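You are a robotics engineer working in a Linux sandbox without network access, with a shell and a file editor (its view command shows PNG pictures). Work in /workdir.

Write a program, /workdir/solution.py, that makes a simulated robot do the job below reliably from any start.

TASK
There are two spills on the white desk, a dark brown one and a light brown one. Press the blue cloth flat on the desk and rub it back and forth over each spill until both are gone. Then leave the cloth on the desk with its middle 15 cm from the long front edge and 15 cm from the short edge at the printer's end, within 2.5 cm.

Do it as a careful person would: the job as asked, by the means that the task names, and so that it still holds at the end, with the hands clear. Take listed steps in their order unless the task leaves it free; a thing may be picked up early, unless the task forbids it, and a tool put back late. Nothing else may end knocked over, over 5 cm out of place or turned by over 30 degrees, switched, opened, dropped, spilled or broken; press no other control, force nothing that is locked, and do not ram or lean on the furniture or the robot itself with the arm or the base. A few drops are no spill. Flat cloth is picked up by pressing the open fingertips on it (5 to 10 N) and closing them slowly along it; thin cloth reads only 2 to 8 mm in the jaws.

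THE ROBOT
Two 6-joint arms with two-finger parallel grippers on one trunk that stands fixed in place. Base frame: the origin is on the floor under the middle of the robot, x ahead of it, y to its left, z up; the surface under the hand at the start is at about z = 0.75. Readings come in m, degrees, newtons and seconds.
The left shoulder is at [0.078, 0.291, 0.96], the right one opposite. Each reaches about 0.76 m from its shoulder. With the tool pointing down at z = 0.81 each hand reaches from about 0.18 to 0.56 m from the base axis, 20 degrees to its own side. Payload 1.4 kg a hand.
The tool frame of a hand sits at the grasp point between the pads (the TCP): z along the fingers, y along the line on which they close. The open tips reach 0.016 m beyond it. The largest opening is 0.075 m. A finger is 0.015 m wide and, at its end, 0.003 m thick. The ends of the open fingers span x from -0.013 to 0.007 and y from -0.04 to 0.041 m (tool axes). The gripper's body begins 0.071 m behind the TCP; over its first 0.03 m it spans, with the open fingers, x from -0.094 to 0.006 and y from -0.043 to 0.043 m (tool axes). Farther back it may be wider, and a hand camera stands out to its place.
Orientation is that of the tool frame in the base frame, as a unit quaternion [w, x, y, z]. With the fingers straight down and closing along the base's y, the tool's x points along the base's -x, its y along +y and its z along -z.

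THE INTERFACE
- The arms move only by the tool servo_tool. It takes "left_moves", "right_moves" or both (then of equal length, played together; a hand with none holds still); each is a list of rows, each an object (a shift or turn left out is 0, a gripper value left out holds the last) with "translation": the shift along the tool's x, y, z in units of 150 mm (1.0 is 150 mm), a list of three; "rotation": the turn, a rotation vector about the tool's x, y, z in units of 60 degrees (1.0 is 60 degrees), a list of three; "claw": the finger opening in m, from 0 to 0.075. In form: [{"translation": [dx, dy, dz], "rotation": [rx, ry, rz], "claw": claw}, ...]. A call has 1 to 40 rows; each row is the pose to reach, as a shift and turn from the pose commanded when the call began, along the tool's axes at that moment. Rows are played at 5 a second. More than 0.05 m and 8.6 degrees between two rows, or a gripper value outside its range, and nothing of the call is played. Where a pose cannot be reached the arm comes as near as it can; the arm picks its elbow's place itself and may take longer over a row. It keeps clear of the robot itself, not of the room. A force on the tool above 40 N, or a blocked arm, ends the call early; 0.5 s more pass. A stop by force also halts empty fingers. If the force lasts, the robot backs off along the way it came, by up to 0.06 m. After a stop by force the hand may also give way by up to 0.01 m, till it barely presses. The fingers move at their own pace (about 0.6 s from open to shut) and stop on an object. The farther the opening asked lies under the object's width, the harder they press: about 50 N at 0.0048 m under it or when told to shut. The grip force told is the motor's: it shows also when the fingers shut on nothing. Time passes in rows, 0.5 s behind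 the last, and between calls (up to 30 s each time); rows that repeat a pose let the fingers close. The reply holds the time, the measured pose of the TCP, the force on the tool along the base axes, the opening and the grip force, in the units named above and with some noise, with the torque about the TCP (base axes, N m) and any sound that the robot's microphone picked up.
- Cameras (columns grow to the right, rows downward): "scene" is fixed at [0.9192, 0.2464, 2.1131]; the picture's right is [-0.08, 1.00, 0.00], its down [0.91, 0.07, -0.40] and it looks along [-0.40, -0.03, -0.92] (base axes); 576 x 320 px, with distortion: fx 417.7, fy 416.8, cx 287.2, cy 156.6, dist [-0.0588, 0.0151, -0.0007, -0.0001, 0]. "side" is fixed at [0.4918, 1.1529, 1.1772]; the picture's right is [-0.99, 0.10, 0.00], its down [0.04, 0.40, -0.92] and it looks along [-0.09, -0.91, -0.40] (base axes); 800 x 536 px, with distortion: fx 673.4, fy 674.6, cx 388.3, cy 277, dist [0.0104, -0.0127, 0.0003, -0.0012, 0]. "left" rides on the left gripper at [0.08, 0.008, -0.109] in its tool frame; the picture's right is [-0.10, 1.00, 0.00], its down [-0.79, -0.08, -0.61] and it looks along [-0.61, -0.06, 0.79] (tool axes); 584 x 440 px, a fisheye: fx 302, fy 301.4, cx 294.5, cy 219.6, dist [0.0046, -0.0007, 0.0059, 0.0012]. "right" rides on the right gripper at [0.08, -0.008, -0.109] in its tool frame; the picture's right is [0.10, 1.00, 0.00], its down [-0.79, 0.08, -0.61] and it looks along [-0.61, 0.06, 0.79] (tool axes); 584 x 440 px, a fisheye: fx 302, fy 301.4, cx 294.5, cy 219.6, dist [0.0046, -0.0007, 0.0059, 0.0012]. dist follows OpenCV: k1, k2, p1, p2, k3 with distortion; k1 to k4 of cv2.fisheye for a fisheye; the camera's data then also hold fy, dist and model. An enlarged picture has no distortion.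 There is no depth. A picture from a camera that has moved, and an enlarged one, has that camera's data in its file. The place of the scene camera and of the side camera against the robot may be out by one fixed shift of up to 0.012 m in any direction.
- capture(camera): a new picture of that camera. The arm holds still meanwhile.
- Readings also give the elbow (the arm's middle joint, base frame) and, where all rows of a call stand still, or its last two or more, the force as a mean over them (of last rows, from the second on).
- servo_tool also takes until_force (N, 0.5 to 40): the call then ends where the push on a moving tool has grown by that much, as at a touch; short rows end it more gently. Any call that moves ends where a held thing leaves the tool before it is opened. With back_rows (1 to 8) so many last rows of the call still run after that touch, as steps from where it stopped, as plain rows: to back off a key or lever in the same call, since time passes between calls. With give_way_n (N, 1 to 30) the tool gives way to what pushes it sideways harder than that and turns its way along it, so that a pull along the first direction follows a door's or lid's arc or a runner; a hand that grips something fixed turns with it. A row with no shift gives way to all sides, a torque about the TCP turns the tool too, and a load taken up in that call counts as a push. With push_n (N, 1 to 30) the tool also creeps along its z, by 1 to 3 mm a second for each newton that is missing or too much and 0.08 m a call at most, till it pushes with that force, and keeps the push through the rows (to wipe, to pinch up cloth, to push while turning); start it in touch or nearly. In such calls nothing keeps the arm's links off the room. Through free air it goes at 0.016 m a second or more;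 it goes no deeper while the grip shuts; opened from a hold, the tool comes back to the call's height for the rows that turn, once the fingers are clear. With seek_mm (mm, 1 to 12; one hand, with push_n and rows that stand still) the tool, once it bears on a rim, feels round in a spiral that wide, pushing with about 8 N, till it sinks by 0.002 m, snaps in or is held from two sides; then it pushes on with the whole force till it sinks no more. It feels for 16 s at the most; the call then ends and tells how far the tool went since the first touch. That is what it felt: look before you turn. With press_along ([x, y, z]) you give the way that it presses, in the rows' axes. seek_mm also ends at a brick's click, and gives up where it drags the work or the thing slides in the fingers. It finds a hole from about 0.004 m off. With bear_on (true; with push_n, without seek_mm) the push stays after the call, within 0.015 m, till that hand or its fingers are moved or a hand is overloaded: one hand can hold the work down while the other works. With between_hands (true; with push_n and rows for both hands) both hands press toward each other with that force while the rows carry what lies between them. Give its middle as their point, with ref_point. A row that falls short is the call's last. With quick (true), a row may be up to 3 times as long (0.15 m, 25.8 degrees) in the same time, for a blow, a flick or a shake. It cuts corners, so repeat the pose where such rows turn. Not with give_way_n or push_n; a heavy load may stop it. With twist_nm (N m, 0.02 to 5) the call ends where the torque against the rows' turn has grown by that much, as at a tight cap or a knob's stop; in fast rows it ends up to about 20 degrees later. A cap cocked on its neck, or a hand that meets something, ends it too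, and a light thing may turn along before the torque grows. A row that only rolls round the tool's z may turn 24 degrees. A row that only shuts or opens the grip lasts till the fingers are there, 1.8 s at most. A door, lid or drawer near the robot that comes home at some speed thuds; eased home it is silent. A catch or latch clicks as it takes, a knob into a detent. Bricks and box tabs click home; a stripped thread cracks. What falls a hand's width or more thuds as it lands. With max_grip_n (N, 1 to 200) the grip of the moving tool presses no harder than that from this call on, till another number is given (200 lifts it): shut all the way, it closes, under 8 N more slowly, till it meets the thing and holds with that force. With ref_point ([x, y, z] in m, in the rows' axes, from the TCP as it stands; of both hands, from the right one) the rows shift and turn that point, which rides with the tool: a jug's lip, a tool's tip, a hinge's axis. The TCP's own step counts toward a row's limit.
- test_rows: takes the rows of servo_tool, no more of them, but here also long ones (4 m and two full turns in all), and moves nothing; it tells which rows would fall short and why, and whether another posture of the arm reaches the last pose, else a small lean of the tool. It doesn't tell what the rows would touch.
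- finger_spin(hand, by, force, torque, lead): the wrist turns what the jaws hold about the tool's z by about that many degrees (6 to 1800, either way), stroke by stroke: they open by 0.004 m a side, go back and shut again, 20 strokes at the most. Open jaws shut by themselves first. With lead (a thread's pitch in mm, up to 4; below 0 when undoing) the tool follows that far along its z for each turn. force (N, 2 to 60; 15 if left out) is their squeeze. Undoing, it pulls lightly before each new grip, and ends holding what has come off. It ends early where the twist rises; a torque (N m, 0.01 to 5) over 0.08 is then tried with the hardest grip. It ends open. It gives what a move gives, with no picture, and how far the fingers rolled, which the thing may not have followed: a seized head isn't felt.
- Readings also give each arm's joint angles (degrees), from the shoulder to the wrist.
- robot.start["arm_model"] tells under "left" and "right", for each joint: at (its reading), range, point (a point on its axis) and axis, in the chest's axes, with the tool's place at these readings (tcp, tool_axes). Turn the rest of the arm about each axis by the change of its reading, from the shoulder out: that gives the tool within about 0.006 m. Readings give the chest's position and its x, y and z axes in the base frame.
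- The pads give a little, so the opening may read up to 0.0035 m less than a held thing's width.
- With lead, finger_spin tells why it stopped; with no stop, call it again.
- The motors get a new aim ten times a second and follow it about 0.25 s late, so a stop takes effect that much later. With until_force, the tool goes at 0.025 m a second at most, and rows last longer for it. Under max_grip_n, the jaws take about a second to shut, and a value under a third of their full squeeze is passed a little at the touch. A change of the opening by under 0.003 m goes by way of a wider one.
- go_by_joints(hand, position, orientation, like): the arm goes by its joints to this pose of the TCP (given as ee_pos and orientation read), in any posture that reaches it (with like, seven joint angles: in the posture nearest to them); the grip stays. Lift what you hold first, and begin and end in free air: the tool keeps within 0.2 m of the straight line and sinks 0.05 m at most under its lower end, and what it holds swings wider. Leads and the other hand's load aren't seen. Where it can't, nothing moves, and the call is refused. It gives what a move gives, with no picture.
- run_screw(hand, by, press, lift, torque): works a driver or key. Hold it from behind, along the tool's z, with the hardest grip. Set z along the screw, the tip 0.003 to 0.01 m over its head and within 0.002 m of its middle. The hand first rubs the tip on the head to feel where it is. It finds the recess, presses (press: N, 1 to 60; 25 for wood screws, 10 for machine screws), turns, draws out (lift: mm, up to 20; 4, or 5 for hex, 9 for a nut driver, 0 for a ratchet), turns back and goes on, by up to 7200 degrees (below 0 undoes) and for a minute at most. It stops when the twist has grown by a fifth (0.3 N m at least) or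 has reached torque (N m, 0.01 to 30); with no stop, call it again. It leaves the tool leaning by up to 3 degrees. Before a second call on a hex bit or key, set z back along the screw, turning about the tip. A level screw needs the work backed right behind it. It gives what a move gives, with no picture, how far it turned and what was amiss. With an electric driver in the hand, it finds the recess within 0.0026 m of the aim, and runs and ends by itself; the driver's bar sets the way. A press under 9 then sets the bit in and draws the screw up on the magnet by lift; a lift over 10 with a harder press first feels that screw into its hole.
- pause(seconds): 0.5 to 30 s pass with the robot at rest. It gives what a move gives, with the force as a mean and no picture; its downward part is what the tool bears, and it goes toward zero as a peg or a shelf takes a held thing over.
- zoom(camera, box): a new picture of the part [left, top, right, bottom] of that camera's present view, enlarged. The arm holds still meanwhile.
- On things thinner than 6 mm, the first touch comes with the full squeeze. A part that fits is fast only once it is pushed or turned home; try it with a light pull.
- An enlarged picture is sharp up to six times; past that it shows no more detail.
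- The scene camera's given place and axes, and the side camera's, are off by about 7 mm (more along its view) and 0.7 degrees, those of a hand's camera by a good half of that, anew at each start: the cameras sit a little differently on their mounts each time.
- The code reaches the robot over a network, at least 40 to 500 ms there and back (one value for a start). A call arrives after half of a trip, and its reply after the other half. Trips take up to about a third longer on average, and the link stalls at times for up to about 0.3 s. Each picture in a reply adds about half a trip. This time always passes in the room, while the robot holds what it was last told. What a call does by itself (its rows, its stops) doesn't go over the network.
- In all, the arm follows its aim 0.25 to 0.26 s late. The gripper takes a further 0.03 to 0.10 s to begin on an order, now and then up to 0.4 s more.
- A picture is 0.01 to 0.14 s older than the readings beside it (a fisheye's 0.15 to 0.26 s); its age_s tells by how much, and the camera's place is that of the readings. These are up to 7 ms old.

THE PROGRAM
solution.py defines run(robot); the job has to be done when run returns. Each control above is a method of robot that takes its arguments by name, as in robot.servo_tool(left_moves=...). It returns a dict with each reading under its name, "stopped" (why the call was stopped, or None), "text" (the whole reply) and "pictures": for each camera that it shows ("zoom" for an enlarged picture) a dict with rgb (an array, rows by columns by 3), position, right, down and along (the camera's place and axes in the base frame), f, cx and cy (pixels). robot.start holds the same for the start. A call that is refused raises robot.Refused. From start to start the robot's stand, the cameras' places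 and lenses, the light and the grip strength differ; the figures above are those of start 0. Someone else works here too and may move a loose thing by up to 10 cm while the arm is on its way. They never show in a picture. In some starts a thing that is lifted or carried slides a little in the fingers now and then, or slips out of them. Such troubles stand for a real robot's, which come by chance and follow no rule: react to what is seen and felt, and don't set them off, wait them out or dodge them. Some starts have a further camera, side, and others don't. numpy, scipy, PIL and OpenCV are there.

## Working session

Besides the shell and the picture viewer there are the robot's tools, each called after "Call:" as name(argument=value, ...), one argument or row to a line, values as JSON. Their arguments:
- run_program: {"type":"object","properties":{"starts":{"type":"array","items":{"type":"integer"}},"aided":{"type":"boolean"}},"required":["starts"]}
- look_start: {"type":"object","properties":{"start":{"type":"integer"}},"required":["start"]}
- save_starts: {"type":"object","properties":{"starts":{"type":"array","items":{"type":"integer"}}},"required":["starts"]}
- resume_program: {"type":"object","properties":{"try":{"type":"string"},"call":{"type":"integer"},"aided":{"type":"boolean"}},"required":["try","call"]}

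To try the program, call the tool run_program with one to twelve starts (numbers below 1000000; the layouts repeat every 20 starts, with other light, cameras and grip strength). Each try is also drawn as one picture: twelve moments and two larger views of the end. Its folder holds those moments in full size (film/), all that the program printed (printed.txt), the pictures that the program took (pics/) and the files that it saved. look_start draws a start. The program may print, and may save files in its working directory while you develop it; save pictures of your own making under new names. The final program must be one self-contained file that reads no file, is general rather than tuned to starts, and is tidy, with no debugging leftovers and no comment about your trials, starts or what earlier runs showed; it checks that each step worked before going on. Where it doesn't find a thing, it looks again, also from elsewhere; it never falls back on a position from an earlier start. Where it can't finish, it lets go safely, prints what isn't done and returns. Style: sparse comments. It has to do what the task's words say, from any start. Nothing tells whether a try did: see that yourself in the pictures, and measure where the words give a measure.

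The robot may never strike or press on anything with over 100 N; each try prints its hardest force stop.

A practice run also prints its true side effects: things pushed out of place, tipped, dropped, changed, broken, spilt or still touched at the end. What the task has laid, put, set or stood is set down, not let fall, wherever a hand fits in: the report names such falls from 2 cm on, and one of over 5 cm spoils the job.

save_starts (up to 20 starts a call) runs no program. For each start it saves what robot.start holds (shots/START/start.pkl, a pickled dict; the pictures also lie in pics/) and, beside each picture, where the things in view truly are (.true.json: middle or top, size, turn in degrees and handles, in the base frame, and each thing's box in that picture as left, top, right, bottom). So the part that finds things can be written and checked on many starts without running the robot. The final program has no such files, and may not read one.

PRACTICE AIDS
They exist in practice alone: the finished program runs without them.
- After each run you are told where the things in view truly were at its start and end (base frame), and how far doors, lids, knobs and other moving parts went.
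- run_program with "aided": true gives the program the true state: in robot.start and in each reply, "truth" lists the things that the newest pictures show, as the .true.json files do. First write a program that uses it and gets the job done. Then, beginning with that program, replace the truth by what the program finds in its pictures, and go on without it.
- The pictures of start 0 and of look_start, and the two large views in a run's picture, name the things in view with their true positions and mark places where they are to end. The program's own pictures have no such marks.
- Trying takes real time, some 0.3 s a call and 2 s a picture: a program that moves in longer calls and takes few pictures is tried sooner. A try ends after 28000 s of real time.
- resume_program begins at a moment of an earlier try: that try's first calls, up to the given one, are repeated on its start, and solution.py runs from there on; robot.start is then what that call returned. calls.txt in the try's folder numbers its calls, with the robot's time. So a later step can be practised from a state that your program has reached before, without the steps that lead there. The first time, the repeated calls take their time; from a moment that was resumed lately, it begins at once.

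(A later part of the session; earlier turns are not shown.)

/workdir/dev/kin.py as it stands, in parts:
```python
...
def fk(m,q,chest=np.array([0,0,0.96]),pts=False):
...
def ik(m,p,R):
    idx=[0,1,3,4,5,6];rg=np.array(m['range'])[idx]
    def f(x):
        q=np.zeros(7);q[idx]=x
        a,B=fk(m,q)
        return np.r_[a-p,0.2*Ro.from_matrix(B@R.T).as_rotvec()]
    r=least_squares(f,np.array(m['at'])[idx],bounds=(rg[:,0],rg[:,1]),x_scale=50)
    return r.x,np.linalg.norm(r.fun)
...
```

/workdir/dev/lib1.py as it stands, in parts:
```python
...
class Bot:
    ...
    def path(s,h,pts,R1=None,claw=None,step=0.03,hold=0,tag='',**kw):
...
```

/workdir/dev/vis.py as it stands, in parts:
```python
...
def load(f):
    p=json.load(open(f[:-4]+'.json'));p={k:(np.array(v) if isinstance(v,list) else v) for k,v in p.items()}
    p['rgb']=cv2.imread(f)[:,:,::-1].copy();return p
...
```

View /workdir/m.png

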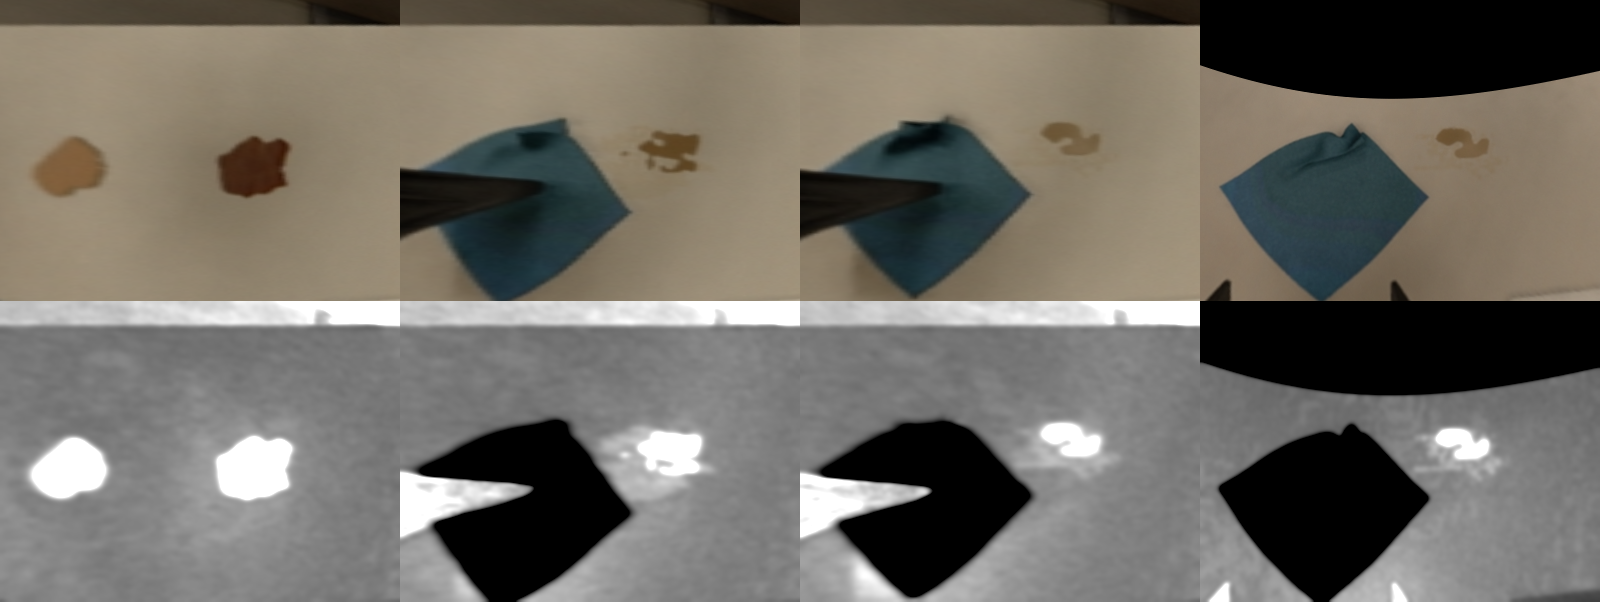

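```bash
cd /workdir; cat > dev/stiff2.py <<'E'
import sys;sys.path.insert(0,'dev')
from kin import *
np.set_printoptions(suppress=True,linewidth=200,precision=2)
M=pickle.load(open(f'shots/0/start.pkl','rb'))['arm_model']
idx=[0,1,3,4,5,6];D=[]
for f in ('003','004'):
  for h,tag,(p,R),L in pickle.load(open(f'runs/{f}_start0/log.pkl','rb')):
    m=M[h];qc,e=ik(m,p,R);qm=np.array(L[h+'_joint angles'])
    J=np.zeros((6,6));a,A=fk(m,qm);a=a+A[:,2]*0.016
    for k,i in enumerate(idx):
        q=qm.copy();q[i]+=0.01;b,B=fk(m,q);b=b+B[:,2]*0.016
        J[:,k]=np.r_[b-a,Ro.from_matrix(B@A.T).as_rotvec()]/np.radians(0.01)
    D.append((h,tag,p,np.radians(qm[idx]-qc),J,A,L))
sig=np.array([0.5,0.7,0.7,0.12,0.08,0.08])
def fit(K,d,pr=False):
    h,tag,p,dq,J,A,L=d;best=None
    for s in np.linspace(-1,1,9):
        r=A[:,1]*0.039*s
        Jc=J[:3]+np.cross(J[3:].T,r).T
        F,*_=np.linalg.lstsq(Jc.T/sig[:,None],K*dq/sig,rcond=None)
        res=(Jc.T@F-K*dq)
        c=np.sum((res/sig)**2)
        if best is None or c<best[0]: best=(c,s,F,res)
    if pr: print(h[0],tag[:5],p,'dq',np.degrees(dq),'s',best[1],'F',best[2],'res',best[3],L[h+'_ft_force'])
    return best[0]
for k4 in (10,15,20,30,40):
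    print(k4,[round(sum(fit(np.array([80,80,80,k4,k5,k5]),d) for d in D if d[2][2]<0.755),1) for k5 in (5,10,15,20,30)])
for d in D[::2]: fit(np.array([80,80,80,20,15,15]),d,True)
E
python3 dev/stiff2.py
```

```text
10 [np.float64(71.1), np.float64(77.5), np.float64(122.3), np.float64(204.6), np.float64(492.2)]
15 [np.float64(70.2), np.float64(67.3), np.float64(101.8), np.float64(174.1), np.float64(442.9)]
20 [np.float64(73.7), np.float64(63.4), np.float64(88.7), np.float64(151.9), np.float64(400.8)]
30 [np.float64(93.0), np.float64(72.1), np.float64(83.9), np.float64(130.3), np.float64(338.4)]
40 [np.float64(127.9), np.float64(100.2), np.float64(103.1), np.float64(138.2), np.float64(310.8)]
l  n=4 [0.33 0.25 0.93] dq [ 0.2  -0.65  0.42 -0.37  0.2   0.3 ] s -1.0 F [ 0.49  0.01 -0.06] res [-0.32  0.9  -0.72  0.   -0.03 -0.07] [2.8, -0.4, 1.6]
r down  [ 0.59 -0.08  0.8 ] dq [ 0.23 -0.33 -1.29  1.1  -0.25  0.39] s -1.0 F [-2.82  0.22  2.49] res [ 0.33 -0.53  1.72 -0.05  0.02 -0.04] [0.5, -0.2, 1.7]
r down  [ 0.59 -0.08  0.78] dq [ 0.33 -0.53 -0.84  0.95 -0.25  0.39] s -1.0 F [-2.78  0.32  2.65] res [ 0.24 -0.29  1.06 -0.03  0.01 -0.04] [0.4, 1.0, 2.2]
r down  [ 0.59 -0.08  0.76] dq [ 0.23 -1.27 -0.94  0.5  -0.25  0.39] s -0.25 F [-2.93 -0.09  4.34] res [ 0.27 -0.18  0.71 -0.03  0.   -0.09] [-2.5, -0.6, 3.8]
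r drag  [ 0.37 -0.08  0.75] dq [-0.38 -1.55 -2.26 -3.95  0.72  0.19] s 0.0 F [4.29 1.86 3.38] res [ 0.15 -0.12  0.36 -0.01  0.01  0.02] [3.8, 1.0, 5.3]
r over  [ 0.45 -0.07  0.8 ] dq [ 0.39 -0.9   0.88 -0.48  0.43  0.5 ] s 1.0 F [0.67 0.15 0.02] res [-0.67  1.13 -1.46 -0.   -0.07 -0.11] [-5.8, -2.4, 0.4]
r down  [ 0.45 -0.07  0.78] dq [ 0.19 -0.69 -0.31  0.2   0.43  0.3 ] s -1.0 F [-0.35 -0.06  2.59] res [-0.22 -0.1  -0.05  0.03 -0.03 -0.08] [0.3, 0.4, 1.0]
r down  [ 0.45 -0.07  0.76] dq [ 0.19 -1.02 -0.68  1.    0.33  0.3 ] s -1.0 F [-1.37 -0.15  4.42] res [-0.05 -0.25  0.4  -0.   -0.01 -0.03] [-1.1, -1.3, 3.8]
r down  [ 0.45 -0.07  0.74] dq [ 0.19 -3.07 -1.25  3.52 -0.27  0.1 ] s 0.0 F [-4.01 -1.97 12.51] res [-0.1  -0.28  0.53 -0.02 -0.01 -0.01] [1.1, 0.1, 11.7]
r drag  [ 0.43 -0.12  0.74] dq [ 1.06 -2.69 -2.71 -3.01 -1.76  1.23] s 0.75 F [2.27 3.23 7.04] res [-0.77 -0.02  0.71 -0.05 -0.07 -0.08] [2.5, 3.5, 9.2]
r drag  [ 0.43 -0.12  0.74] dq [ 0.96 -2.59 -2.71 -3.01 -1.86  1.03] s 0.5 F [2.08 3.46 7.16] res [-0.46 -0.2   0.71 -0.04 -0.05 -0.07] [2.0, 4.8, 9.2]
l  n=4 [0.33 0.25 0.93] dq [ 0.2  -0.45  0.02 -0.17  0.2   0.5 ] s 1.0 F [ 0.14 -0.33  1.59] res [-0.18  0.21 -0.43  0.06 -0.03 -0.13] [3.4, -0.7, 2.3]
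r down  [ 0.59 -0.08  0.75] dq [ 0.1  -2.08 -0.74 -0.82 -0.43  0.08] s 0.75 F [-1.86 -0.57  5.43] res [ 0.04  0.09 -0.29  0.02  0.01  0.03] [-6.4, -2.7, 4.9]
r up n= [ 0.38 -0.05  0.83] dq [ 0.09  0.91  0.29 -0.44  0.62  0.14] s 1.0 F [ 1.32  0.66 -3.7 ] res [-0.3   0.03  0.07 -0.01 -0.02 -0.01] [0.3, 0.8, -2.2]
l over  [ 0.43 -0.06  0.81] dq [-0.03 -1.2   1.49 -1.09 -0.21 -0.16] s 1.0 F [ 0.77 -0.95  0.18] res [ 0.15  1.39 -2.51  0.07  0.03  0.05] [-6.5, 8.1, 0.2]
l drag  [0.43 0.   0.74] dq [ 0.45 -2.01 -1.65 -2.15  0.58  0.1 ] s 1.0 F [ 1.8  -1.8   5.34] res [-0.43 -0.19  0.06  0.   -0.05 -0.07] [-0.2, -1.5, 7.4]
l drag  [0.43 0.08 0.74] dq [ 0.57 -2.85 -0.62 -1.27 -0.65  0.69] s 0.75 F [ 1.21 -2.24  6.78] res [-0.19  0.7  -1.32  0.04 -0.05 -0.12] [-0.7, -3.0, 7.2]
l drag  [0.43 0.04 0.74] dq [-0.69 -2.62 -0.56  1.7  -0.82 -0.64] s -1.0 F [-1.23  2.71  8.97] res [ 0.3   0.05 -0.48  0.03  0.02  0.03] [-3.4, 4.7, 7.8]
l drag  [0.43 0.04 0.74] dq [-0.59 -2.92  0.04  1.   -0.82 -0.74] s -1.0 F [-0.75  2.21  8.43] res [ 0.21  0.58 -1.43  0.09  0.02  0.1 ] [-4.0, 4.0, 7.1]
l drag  [0.43 0.16 0.74] dq [ 1.04 -2.32 -1.78  1.04 -1.28  1.17] s 1.0 F [-1.42 -2.93 10.03] res [-0.16 -0.51  0.74  0.01 -0.05 -0.14] [4.4, -5.7, 8.4]
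l drag  [0.43 0.24 0.74] dq [ 0.98 -2.42 -1.64  1.54 -1.54  1.19] s 1.0 F [-1.66 -3.76 11.03] res [ 0.14 -0.41  0.69  0.01 -0.02 -0.1 ] [3.5, -4.8, 10.4]
l drag  [0.43 0.2  0.74] dq [-1.16 -3.07 -0.7   2.09  0.99 -1.34] s -1.0 F [-1.4   4.77 12.13] res [-0.01  0.19 -0.44  0.07  0.02  0.12] [-5.0, 6.6, 10.3]
l drag  [0.43 0.3  0.74] dq [ 1.1  -2.37 -1.82  1.79 -1.5   1.3 ] s 1.0 F [-1.6  -4.35 11.61] res [ 0.1  -0.6   1.01  0.01 -0.02 -0.11] [2.9, -4.2, 9.7]
l drag  [0.43 0.3  0.74] dq [ 1.3  -2.57 -1.52  1.79 -1.5   1.3 ] s 1.0 F [-1.63 -4.47 11.93] res [-0.14 -0.42  0.54  0.02 -0.03 -0.11] [2.7, -4.0, 8.1]
l drag  [0.43 0.3  0.74] dq [ 1.1  -2.47 -1.52  1.89 -1.6   1.1 ] s 1.0 F [-1.66 -4.38 11.46] res [ 0.1  -0.37  0.66 -0.   -0.01 -0.06] [-1.1, -4.9, 10.4]
l up n= [0.44 0.1  0.92] dq [-0.18  0.77  0.33 -0.19  0.32 -0.14] s 0.75 F [ 0.12  0.65 -2.54] res [-0.02 -0.07  0.11 -0.    0.    0.01] [-6.6, 3.0, -1.9]
```

```bash
cd /workdir; cat > dev/lib2.py <<'E'
import numpy as np, cv2, pickle
from scipy.spatial.transform import Rotation as Ro, Slerp
DOWN=np.diag([-1.,1,-1]);TIP=np.array([0,0,0.016]);DESK=0.75
JOINTS=[0,1,3,4,5,6];STIFF=np.array([80,80,80,20,10,10.]);MU=0.45
def ori(yaw,tilt,roll=0):
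    return Ro.from_euler('ZXY',[yaw,roll,-tilt],degrees=True).as_matrix()@DOWN
def log(*a):
    print(*a,file=open('log.txt','a'))
class Arm:
    def __init__(s,robot,h):
        s.r=robot;s.h=h;s.last=robot.start;m=robot.start['arm_model'][h]
        C=np.array(robot.start['chest axes']).T;c=np.array(robot.start['chest position'])
        s.q0=np.radians(m['at'])[JOINTS];s.lim=np.radians(m['range'])[JOINTS]
        s.pt=np.array(m['point'])[JOINTS]@C.T+c;s.ax=np.array(m['axis'])[JOINTS]@C.T
        s.ax/=np.linalg.norm(s.ax,axis=1)[:,None]
        s.p0,s.R0=s.cmd=s.pose();s.level=DESK+0.005;s.claw=0.075
    def pose(s):
        R=Ro.from_quat(np.roll(s.last[s.h+'_orientation'],-1)).as_matrix()
        return np.array(s.last[s.h+'_ee_pos'])+R@TIP,R
    def fk(s,q):
        R=np.eye(3);t=np.zeros(3);P=[];A=[]
        for a,p,d in zip(s.ax,s.pt,q-s.q0):
            P.append(R@p+t);A.append(R@a);r=cv2.Rodrigues(a*d)[0]
            t=t+R@(p-r@p);R=R@r
        tip=R@s.p0+t;A=np.array(A)
        return tip,R@s.R0,np.hstack([np.cross(A,tip-P),A]).T
    def ik(s,p,R):
        q=s.q0.copy()
        for _ in range(30):
            a,B,J=s.fk(q);e=np.r_[p-a,cv2.Rodrigues(R@B.T)[0].ravel()]
            if np.linalg.norm(e)<1e-4: return q
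            d=np.linalg.solve(J.T@J+1e-5*np.eye(6),J.T@e)
            q=np.clip(q+d*min(1,0.5/np.abs(d).max()),*s.lim.T)
    def lean(s,xy,yaw):
        for t in np.arange(0,39,1.):
            w=np.r_[xy,DESK]+ori(yaw,t)@[-0.043,0,-0.256]
            if np.hypot(np.linalg.norm((w-s.pt[0])[:2])-0.02,w[2]-s.pt[1][2])<0.48: break
        return t
    def play(s,poses,hold=0,tag=''):
        T=[];a,A=s.cmd
        for b,B in poses:
            rv=cv2.Rodrigues(A.T@B)[0].ravel()
            n=int(max(np.linalg.norm(b-a)/0.035,np.linalg.norm(rv)/0.12))+1
            T+=[(a+(b-a)*k/n,A@cv2.Rodrigues(rv*k/n)[0]) for k in range(1,n+1)];a,A=b,B
        T+=[T[-1]]*hold
        for k in range(0,len(T),40):
            p0,R0=s.cmd;rows=[]
            for p,R in T[k:k+40]:
                rows.append({'translation':(R0.T@(p-R@TIP-p0+R0@TIP)/0.15).tolist(),'rotation':(Ro.from_matrix(R0.T@R).as_rotvec(degrees=True)/60).tolist(),'claw':s.claw})
            s.last=s.r.servo_tool(**{s.h+'_moves':rows});s.cmd=(p,R)
        p,R=s.pose();L=s.last
        e=Ro.from_matrix(R@DOWN).as_euler('ZXY',degrees=True).round(1)
        log(s.h[0],tag,'t',L['time_s'],'want',np.round(s.xy,3),'tip',p.round(3),'e',e,'F',L[s.h+'_ft_force'],L['stopped'] or '',s.ct())
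        ex=[l for l in L['text'].split('\n') if not l.startswith(('left_','right_','time_s','chest')) and 'joints allow' not in l]
        if ex: log('   ',ex)
    def c(s):
        return [t for t in s.last['truth'] if t['name']=='cleaning cloth'][0]
    def ct(s):
        t=s.c();k=np.array(t['own_corners']);d=k[2]-k[1]+k[3]-k[0]
        return f"| {t['centre'][:2]} top {t['top_z']} open {t['lies_open']} yaw {np.degrees(np.arctan2(d[1],d[0])):.0f}"
    def hover(s,xy,yaw,z=0.04):
        s.xy=np.array(xy,float);s.yaw=yaw
        s.play([(np.r_[xy,DESK+z],ori(yaw,s.lean(xy,yaw)))],tag='hover')
    def loaded(s,xy,N,d=np.zeros(2),dig=0):
        side=np.array([-np.sin(np.radians(s.yaw)),np.cos(np.radians(s.yaw))])
        p=np.r_[xy,s.level];R=ori(s.yaw,s.lean(xy,s.yaw),-dig*(d@side));q=s.ik(p,R)
        J=s.fk(q)[2]
        return s.fk(q-J[:3].T@np.r_[-MU*N*d,N]/STIFF)[:2]
    def press(s,N):
        s.level=DESK+0.008
        R=s.cmd[1]
        s.play([(np.r_[s.xy,DESK+z],R) for z in (0.03,0.02,0.012)]+[s.loaded(s.xy,n) for n in (1,2,3,4,5)],hold=1,tag='press')
        s.level=s.pose()[0][2];s.N=N
    def slide(s,pts,step=0.008,dig=0):
        T=[]
        for b in pts:
            d=np.array(b)-s.xy;L=np.linalg.norm(d);n=int(L/step)+1
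            T+=[s.loaded(s.xy+d*k/n,s.N,d/L,dig) for k in range(n+1)];s.xy=np.array(b)
        s.play(T,tag='slide');s.level=s.pose()[0][2]
    def lift(s,z=0.05):
        s.xy=s.pose()[0][:2]
        s.play([s.loaded(s.xy,2),s.loaded(s.xy,-2),(np.r_[s.xy,DESK+z],ori(s.yaw,s.lean(s.xy,s.yaw)))],tag='lift')
E
cat dev/lib2.py > solution.py; cat >> solution.py <<'E'
def run(robot):
    k={417.7:0,406.2:1,403.5:2,370.2:3}[robot.start['pictures']['scene']['f']]
    N,claw,dig,step=[(6,0.075,3,0.008),(6,0.075,0,0.008),(6,0.02,0,0.008),(10,0.075,3,0.016)][k]
    log('cfg',N,claw,dig,step)
    r=Arm(robot,'right');l=Arm(robot,'left')
    l.hover([0.33,0.28],-20,0.2)
    c=np.array(l.c()['centre'][:2])
    r.hover(c+[-0.052,-0.004],6);r.press(5);r.slide([[0.43-0.052,-0.07]],0.012);r.lift()
    r.hover([0.35,-0.25],30,0.2)
    l.last=r.last
    for y in (0.08,0.25):
        c=np.array(l.c()['centre'][:2]);l.claw=0.075
        l.hover(c+[0,0.02],0);l.press(N)
        for yy in (y-0.08,y-0.04,y): l.slide([[0.43,yy+0.02]],dig=4)
        l.lift();l.claw=claw
        c=np.array(l.c()['centre'][:2])
        l.hover(c,0);robot.capture(camera='left');l.press(N)
        for x in (0.43,0.41,0.43,0.45):
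            l.slide([[x,y+0.04]],step,dig);l.slide([[x,y-0.04]],step,dig)
        if y>0.2: l.slide([[0.43,0.1]],step,dig)
        l.lift()
        l.hover([0.40,y],0,0.17);robot.capture(camera='left')
E
```

```text
(no output)
```

Call:
run_program(
  starts=[0,3,6,9],
  aided=true,
)

```text
start 0: the program ran to its end; ended at 113 s after 47 calls; force stops 0; side effects: none; picture: runs/005_start0/film.png
truly, at the start (base frame, m): cleaning cloth middle [0.638, -0.072, 0.751], its own corners [[0.549, 0.0, 0.751], [0.566, -0.157, 0.751], [0.723, -0.142, 0.751], [0.706, 0.014, 0.751]], 100% lying open; desk right end top [0.47, 0.23, 0.75], turned -90.0 degrees; spray bottle trigger middle [0.664, -0.219, 0.975], turned to -0.0 degrees (shut 0.0, open 20.0); rubber stamp middle [0.615, 0.245, 0.789], turned -85.0 degrees; spray bottle middle [0.7, -0.225, 0.885], turned -10.0 degrees; index card middle [0.588, 0.375, 0.751], turned -87.0 degrees
truly, at the end (base frame, m): cleaning cloth middle [0.435, 0.112, 0.752], its own corners [[0.362, 0.173, 0.751], [0.386, 0.018, 0.751], [0.53, 0.075, 0.751], [0.462, 0.211, 0.751]], 88% lying open; desk right end top [0.47, 0.23, 0.75], turned -90.0 degrees; rubber stamp middle [0.615, 0.245, 0.789], turned -85.0 degrees; index card middle [0.588, 0.375, 0.751], turned -87.0 degrees; spray bottle trigger middle [0.664, -0.219, 0.975], turned to -0.0 degrees (shut 0.0, open 20.0); hole punch lever middle [0.69, 0.356, 0.808], turned to -0.0 degrees (shut 0.0, open 16.0); ink pad middle [0.698, 0.212, 0.758], turned -90.0 degrees; hole punch middle [0.7, 0.355, 0.769], turned -98.0 degrees; spray bottle middle [0.7, -0.225, 0.885], turned -10.0 degrees; stapler arm middle [0.62, 0.519, 0.791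], turned to -0.0 degrees (shut 0.0, open 9.0); stapler middle [0.62, 0.52, 0.766], turned -76.0 degrees; ink pad lid middle [0.772, 0.212, 0.753], turned to 180.0 degrees (shut 0.0, open 180.0)
truly, parts that move: spray bottle trigger turns from 0 (shut) to 20 (open) degrees: -0 at the start, -0 to -0 on the way, -0 at the end; hole punch lever turns from 0 (shut) to 16 (open) degrees: -0 at the start, -0 to -0 on the way, -0 at the end; stapler arm turns from 0 (shut) to 9 (open) degrees: -0 at the start, -0 to -0 on the way, -0 at the end; printer toner door turns from 0 (shut) to 88 (open) degrees: -0 at the start, -0 to -0 on the way, -0 at the end; top drawer unit drawer slides from 0 (shut) to 455 (open) mm: 0 at the start, 0 to 0 on the way, 0 at the end; ink pad lid turns from 0 (shut) to 180 (open) degrees: 180 at the start, 180 to 180 on the way, 180 at the end; printer power button slides from 0 (shut) to 2 (open) mm: -0 at the start, -0 to -0 on the way, -0 at the end; printer paper drawer slides from 0 (shut) to 320 (open) mm: 0 at the start, 0 to 0 on the way, 0 at the end

start 3: the program ran to its end; ended at 120 s after 47 calls; force stops 0; side effects: none; picture: runs/005_start3/film.png
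truly, at the start (base frame, m): cleaning cloth middle [0.638, -0.072, 0.751], its own corners [[0.549, 0.0, 0.751], [0.566, -0.157, 0.751], [0.723, -0.142, 0.751], [0.706, 0.014, 0.751]], 100% lying open; desk right end top [0.47, 0.23, 0.75], turned -90.0 degrees; rubber stamp middle [0.615, 0.245, 0.789], turned -85.0 degrees; spray bottle trigger middle [0.664, -0.219, 0.975], turned to -0.0 degrees (shut 0.0, open 20.0); index card middle [0.588, 0.375, 0.751], turned -87.0 degrees; ink pad middle [0.698, 0.212, 0.758], turned -90.0 degrees
truly, at the end (base frame, m): cleaning cloth middle [0.422, 0.102, 0.753], its own corners [[0.334, 0.154, 0.751], [0.39, 0.008, 0.751], [0.522, 0.088, 0.751], [0.42, 0.128, 0.754]], 75% lying open; desk right end top [0.47, 0.23, 0.75], turned -90.0 degrees; rubber stamp middle [0.615, 0.245, 0.789], turned -85.0 degrees; index card middle [0.588, 0.375, 0.751], turned -87.0 degrees; spray bottle trigger middle [0.664, -0.219, 0.975], turned to -0.0 degrees (shut 0.0, open 20.0); hole punch lever middle [0.69, 0.356, 0.808], turned to -0.0 degrees (shut 0.0, open 16.0); ink pad middle [0.698, 0.212, 0.758], turned -90.0 degrees; hole punch middle [0.7, 0.355, 0.769], turned -98.0 degrees; spray bottle middle [0.7, -0.225, 0.885], turned -10.0 degrees; stapler arm middle [0.62, 0.519, 0.791], turned to -0.0 degrees (shut 0.0, open 9.0); stapler middle [0.62, 0.52, 0.766], turned -76.0 degrees; ink pad lid middle [0.772, 0.212, 0.753], turned to 180.0 degrees (shut 0.0, open 180.0)
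truly, parts that move: spray bottle trigger turns from 0 (shut) to 20 (open) degrees: -0 at the start, -0 to -0 on the way, -0 at the end; hole punch lever turns from 0 (shut) to 16 (open) degrees: -0 at the start, -0 to -0 on the way, -0 at the end; stapler arm turns from 0 (shut) to 9 (open) degrees: -0 at the start, -0 to -0 on the way, -0 at the end; printer toner door turns from 0 (shut) to 88 (open) degrees: -0 at the start, -0 to -0 on the way, -0 at the end; top drawer unit drawer slides from 0 (shut) to 455 (open) mm: 0 at the start, 0 to 0 on the way, 0 at the end; ink pad lid turns from 0 (shut) to 180 (open) degrees: 180 at the start, 180 to 180 on the way, 180 at the end; printer power button slides from 0 (shut) to 2 (open) mm: -0 at the start, -0 to -0 on the way, -0 at the end; printer paper drawer slides from 0 (shut) to 320 (open) mm: 0 at the start, 0 to 0 on the way, 0 at the end

start 6: the program ran to its end; ended at 111 s after 47 calls; force stops 0; side effects: none; picture: runs/005_start6/film.png
truly, at the start (base frame, m): cleaning cloth middle [0.638, -0.072, 0.751], its own corners [[0.549, 0.0, 0.751], [0.566, -0.157, 0.751], [0.723, -0.142, 0.751], [0.706, 0.014, 0.751]], 100% lying open; desk right end top [0.47, 0.23, 0.75], turned -90.0 degrees; rubber stamp middle [0.615, 0.245, 0.789], turned -85.0 degrees; index card middle [0.588, 0.375, 0.751], turned -87.0 degrees; spray bottle trigger middle [0.664, -0.219, 0.975], turned to -0.0 degrees (shut 0.0, open 20.0); ink pad middle [0.698, 0.212, 0.758], turned -90.0 degrees; hole punch lever middle [0.69, 0.356, 0.808], turned to -0.0 degrees (shut 0.0, open 16.0); spray bottle middle [0.7, -0.225, 0.885], turned -10.0 degrees; hole punch middle [0.7, 0.355, 0.769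], turned -98.0 degrees
truly, at the end (base frame, m): cleaning cloth middle [0.433, 0.113, 0.752], its own corners [[0.368, 0.185, 0.751], [0.377, 0.029, 0.751], [0.527, 0.069, 0.751], [0.456, 0.205, 0.751]], 83% lying open; desk right end top [0.47, 0.23, 0.75], turned -90.0 degrees; rubber stamp middle [0.615, 0.245, 0.789], turned -85.0 degrees; index card middle [0.588, 0.375, 0.751], turned -87.0 degrees; spray bottle trigger middle [0.664, -0.219, 0.975], turned to -0.0 degrees (shut 0.0, open 20.0); hole punch lever middle [0.69, 0.356, 0.808], turned to -0.0 degrees (shut 0.0, open 16.0); ink pad middle [0.698, 0.212, 0.758], turned -90.0 degrees; hole punch middle [0.7, 0.355, 0.769], turned -98.0 degrees; spray bottle middle [0.7, -0.225, 0.885], turned -10.0 degrees; stapler arm middle [0.62, 0.519, 0.791], turned to -0.0 degrees (shut 0.0, open 9.0); stapler middle [0.62, 0.52, 0.766], turned -76.0 degrees; ink pad lid middle [0.772, 0.212, 0.753], turned to 180.0 degrees (shut 0.0, open 180.0)
truly, parts that move: spray bottle trigger turns from 0 (shut) to 20 (open) degrees: -0 at the start, -0 to -0 on the way, -0 at the end; hole punch lever turns from 0 (shut) to 16 (open) degrees: -0 at the start, -0 to -0 on the way, -0 at the end; stapler arm turns from 0 (shut) to 9 (open) degrees: -0 at the start, -0 to -0 on the way, -0 at the end; printer toner door turns from 0 (shut) to 88 (open) degrees: -0 at the start, -0 to -0 on the way, -0 at the end; top drawer unit drawer slides from 0 (shut) to 455 (open) mm: 0 at the start, 0 to 0 on the way, 0 at the end; ink pad lid turns from 0 (shut) to 180 (open) degrees: 180 at the start, 180 to 180 on the way, 180 at the end; printer power button slides from 0 (shut) to 2 (open) mm: -0 at the start, -0 to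 -0 on the way, -0 at the end; printer paper drawer slides from 0 (shut) to 320 (open) mm: 0 at the start, 0 to 0 on the way, 0 at the end

start 9: the program ran to its end; ended at 87 s after 47 calls; force stops 0; side effects: none; picture: runs/005_start9/film.png
truly, at the start (base frame, m): cleaning cloth middle [0.638, -0.072, 0.751], its own corners [[0.549, 0.0, 0.751], [0.566, -0.157, 0.751], [0.723, -0.142, 0.751], [0.706, 0.014, 0.751]], 100% lying open; desk right end top [0.47, 0.23, 0.75], turned -90.0 degrees; spray bottle trigger middle [0.664, -0.219, 0.975], turned to -0.0 degrees (shut 0.0, open 20.0); rubber stamp middle [0.615, 0.245, 0.789], turned -85.0 degrees; spray bottle middle [0.7, -0.225, 0.885], turned -10.0 degrees
truly, at the end (base frame, m): cleaning cloth middle [0.423, 0.122, 0.753], its own corners [[0.368, 0.206, 0.751], [0.357, 0.05, 0.751], [0.51, 0.07, 0.751], [0.438, 0.201, 0.751]], 80% lying open; desk right end top [0.47, 0.23, 0.75], turned -90.0 degrees; rubber stamp middle [0.615, 0.245, 0.789], turned -85.0 degrees; index card middle [0.588, 0.375, 0.751], turned -87.0 degrees; spray bottle trigger middle [0.664, -0.219, 0.975], turned to -0.0 degrees (shut 0.0, open 20.0); hole punch lever middle [0.69, 0.356, 0.808], turned to -0.0 degrees (shut 0.0, open 16.0); ink pad middle [0.698, 0.212, 0.758], turned -90.0 degrees; hole punch middle [0.7, 0.355, 0.769], turned -98.0 degrees; spray bottle middle [0.7, -0.225, 0.885], turned -10.0 degrees; stapler arm middle [0.62, 0.519, 0.791], turned to -0.0 degrees (shut 0.0, open 9.0); stapler middle [0.62, 0.52, 0.766], turned -76.0 degrees; ink pad lid middle [0.772, 0.212, 0.753], turned to 180.0 degrees (shut 0.0, open 180.0)
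truly, parts that move: spray bottle trigger turns from 0 (shut) to 20 (open) degrees: -0 at the start, -0 to -0 on the way, -0 at the end; hole punch lever turns from 0 (shut) to 16 (open) degrees: -0 at the start, -0 to -0 on the way, -0 at the end; stapler arm turns from 0 (shut) to 9 (open) degrees: -0 at the start, -0 to -0 on the way, -0 at the end; printer toner door turns from 0 (shut) to 88 (open) degrees: -0 at the start, -0 to -0 on the way, -0 at the end; top drawer unit drawer slides from 0 (shut) to 455 (open) mm: 0 at the start, 0 to 0 on the way, 0 at the end; ink pad lid turns from 0 (shut) to 180 (open) degrees: 180 at the start, 180 to 180 on the way, 180 at the end; printer power button slides from 0 (shut) to 2 (open) mm: -0 at the start, -0 to -0 on the way, -0 at the end; printer paper drawer slides from 0 (shut) to 320 (open) mm: 0 at the start, 0 to 0 on the way, 0 at the end
```

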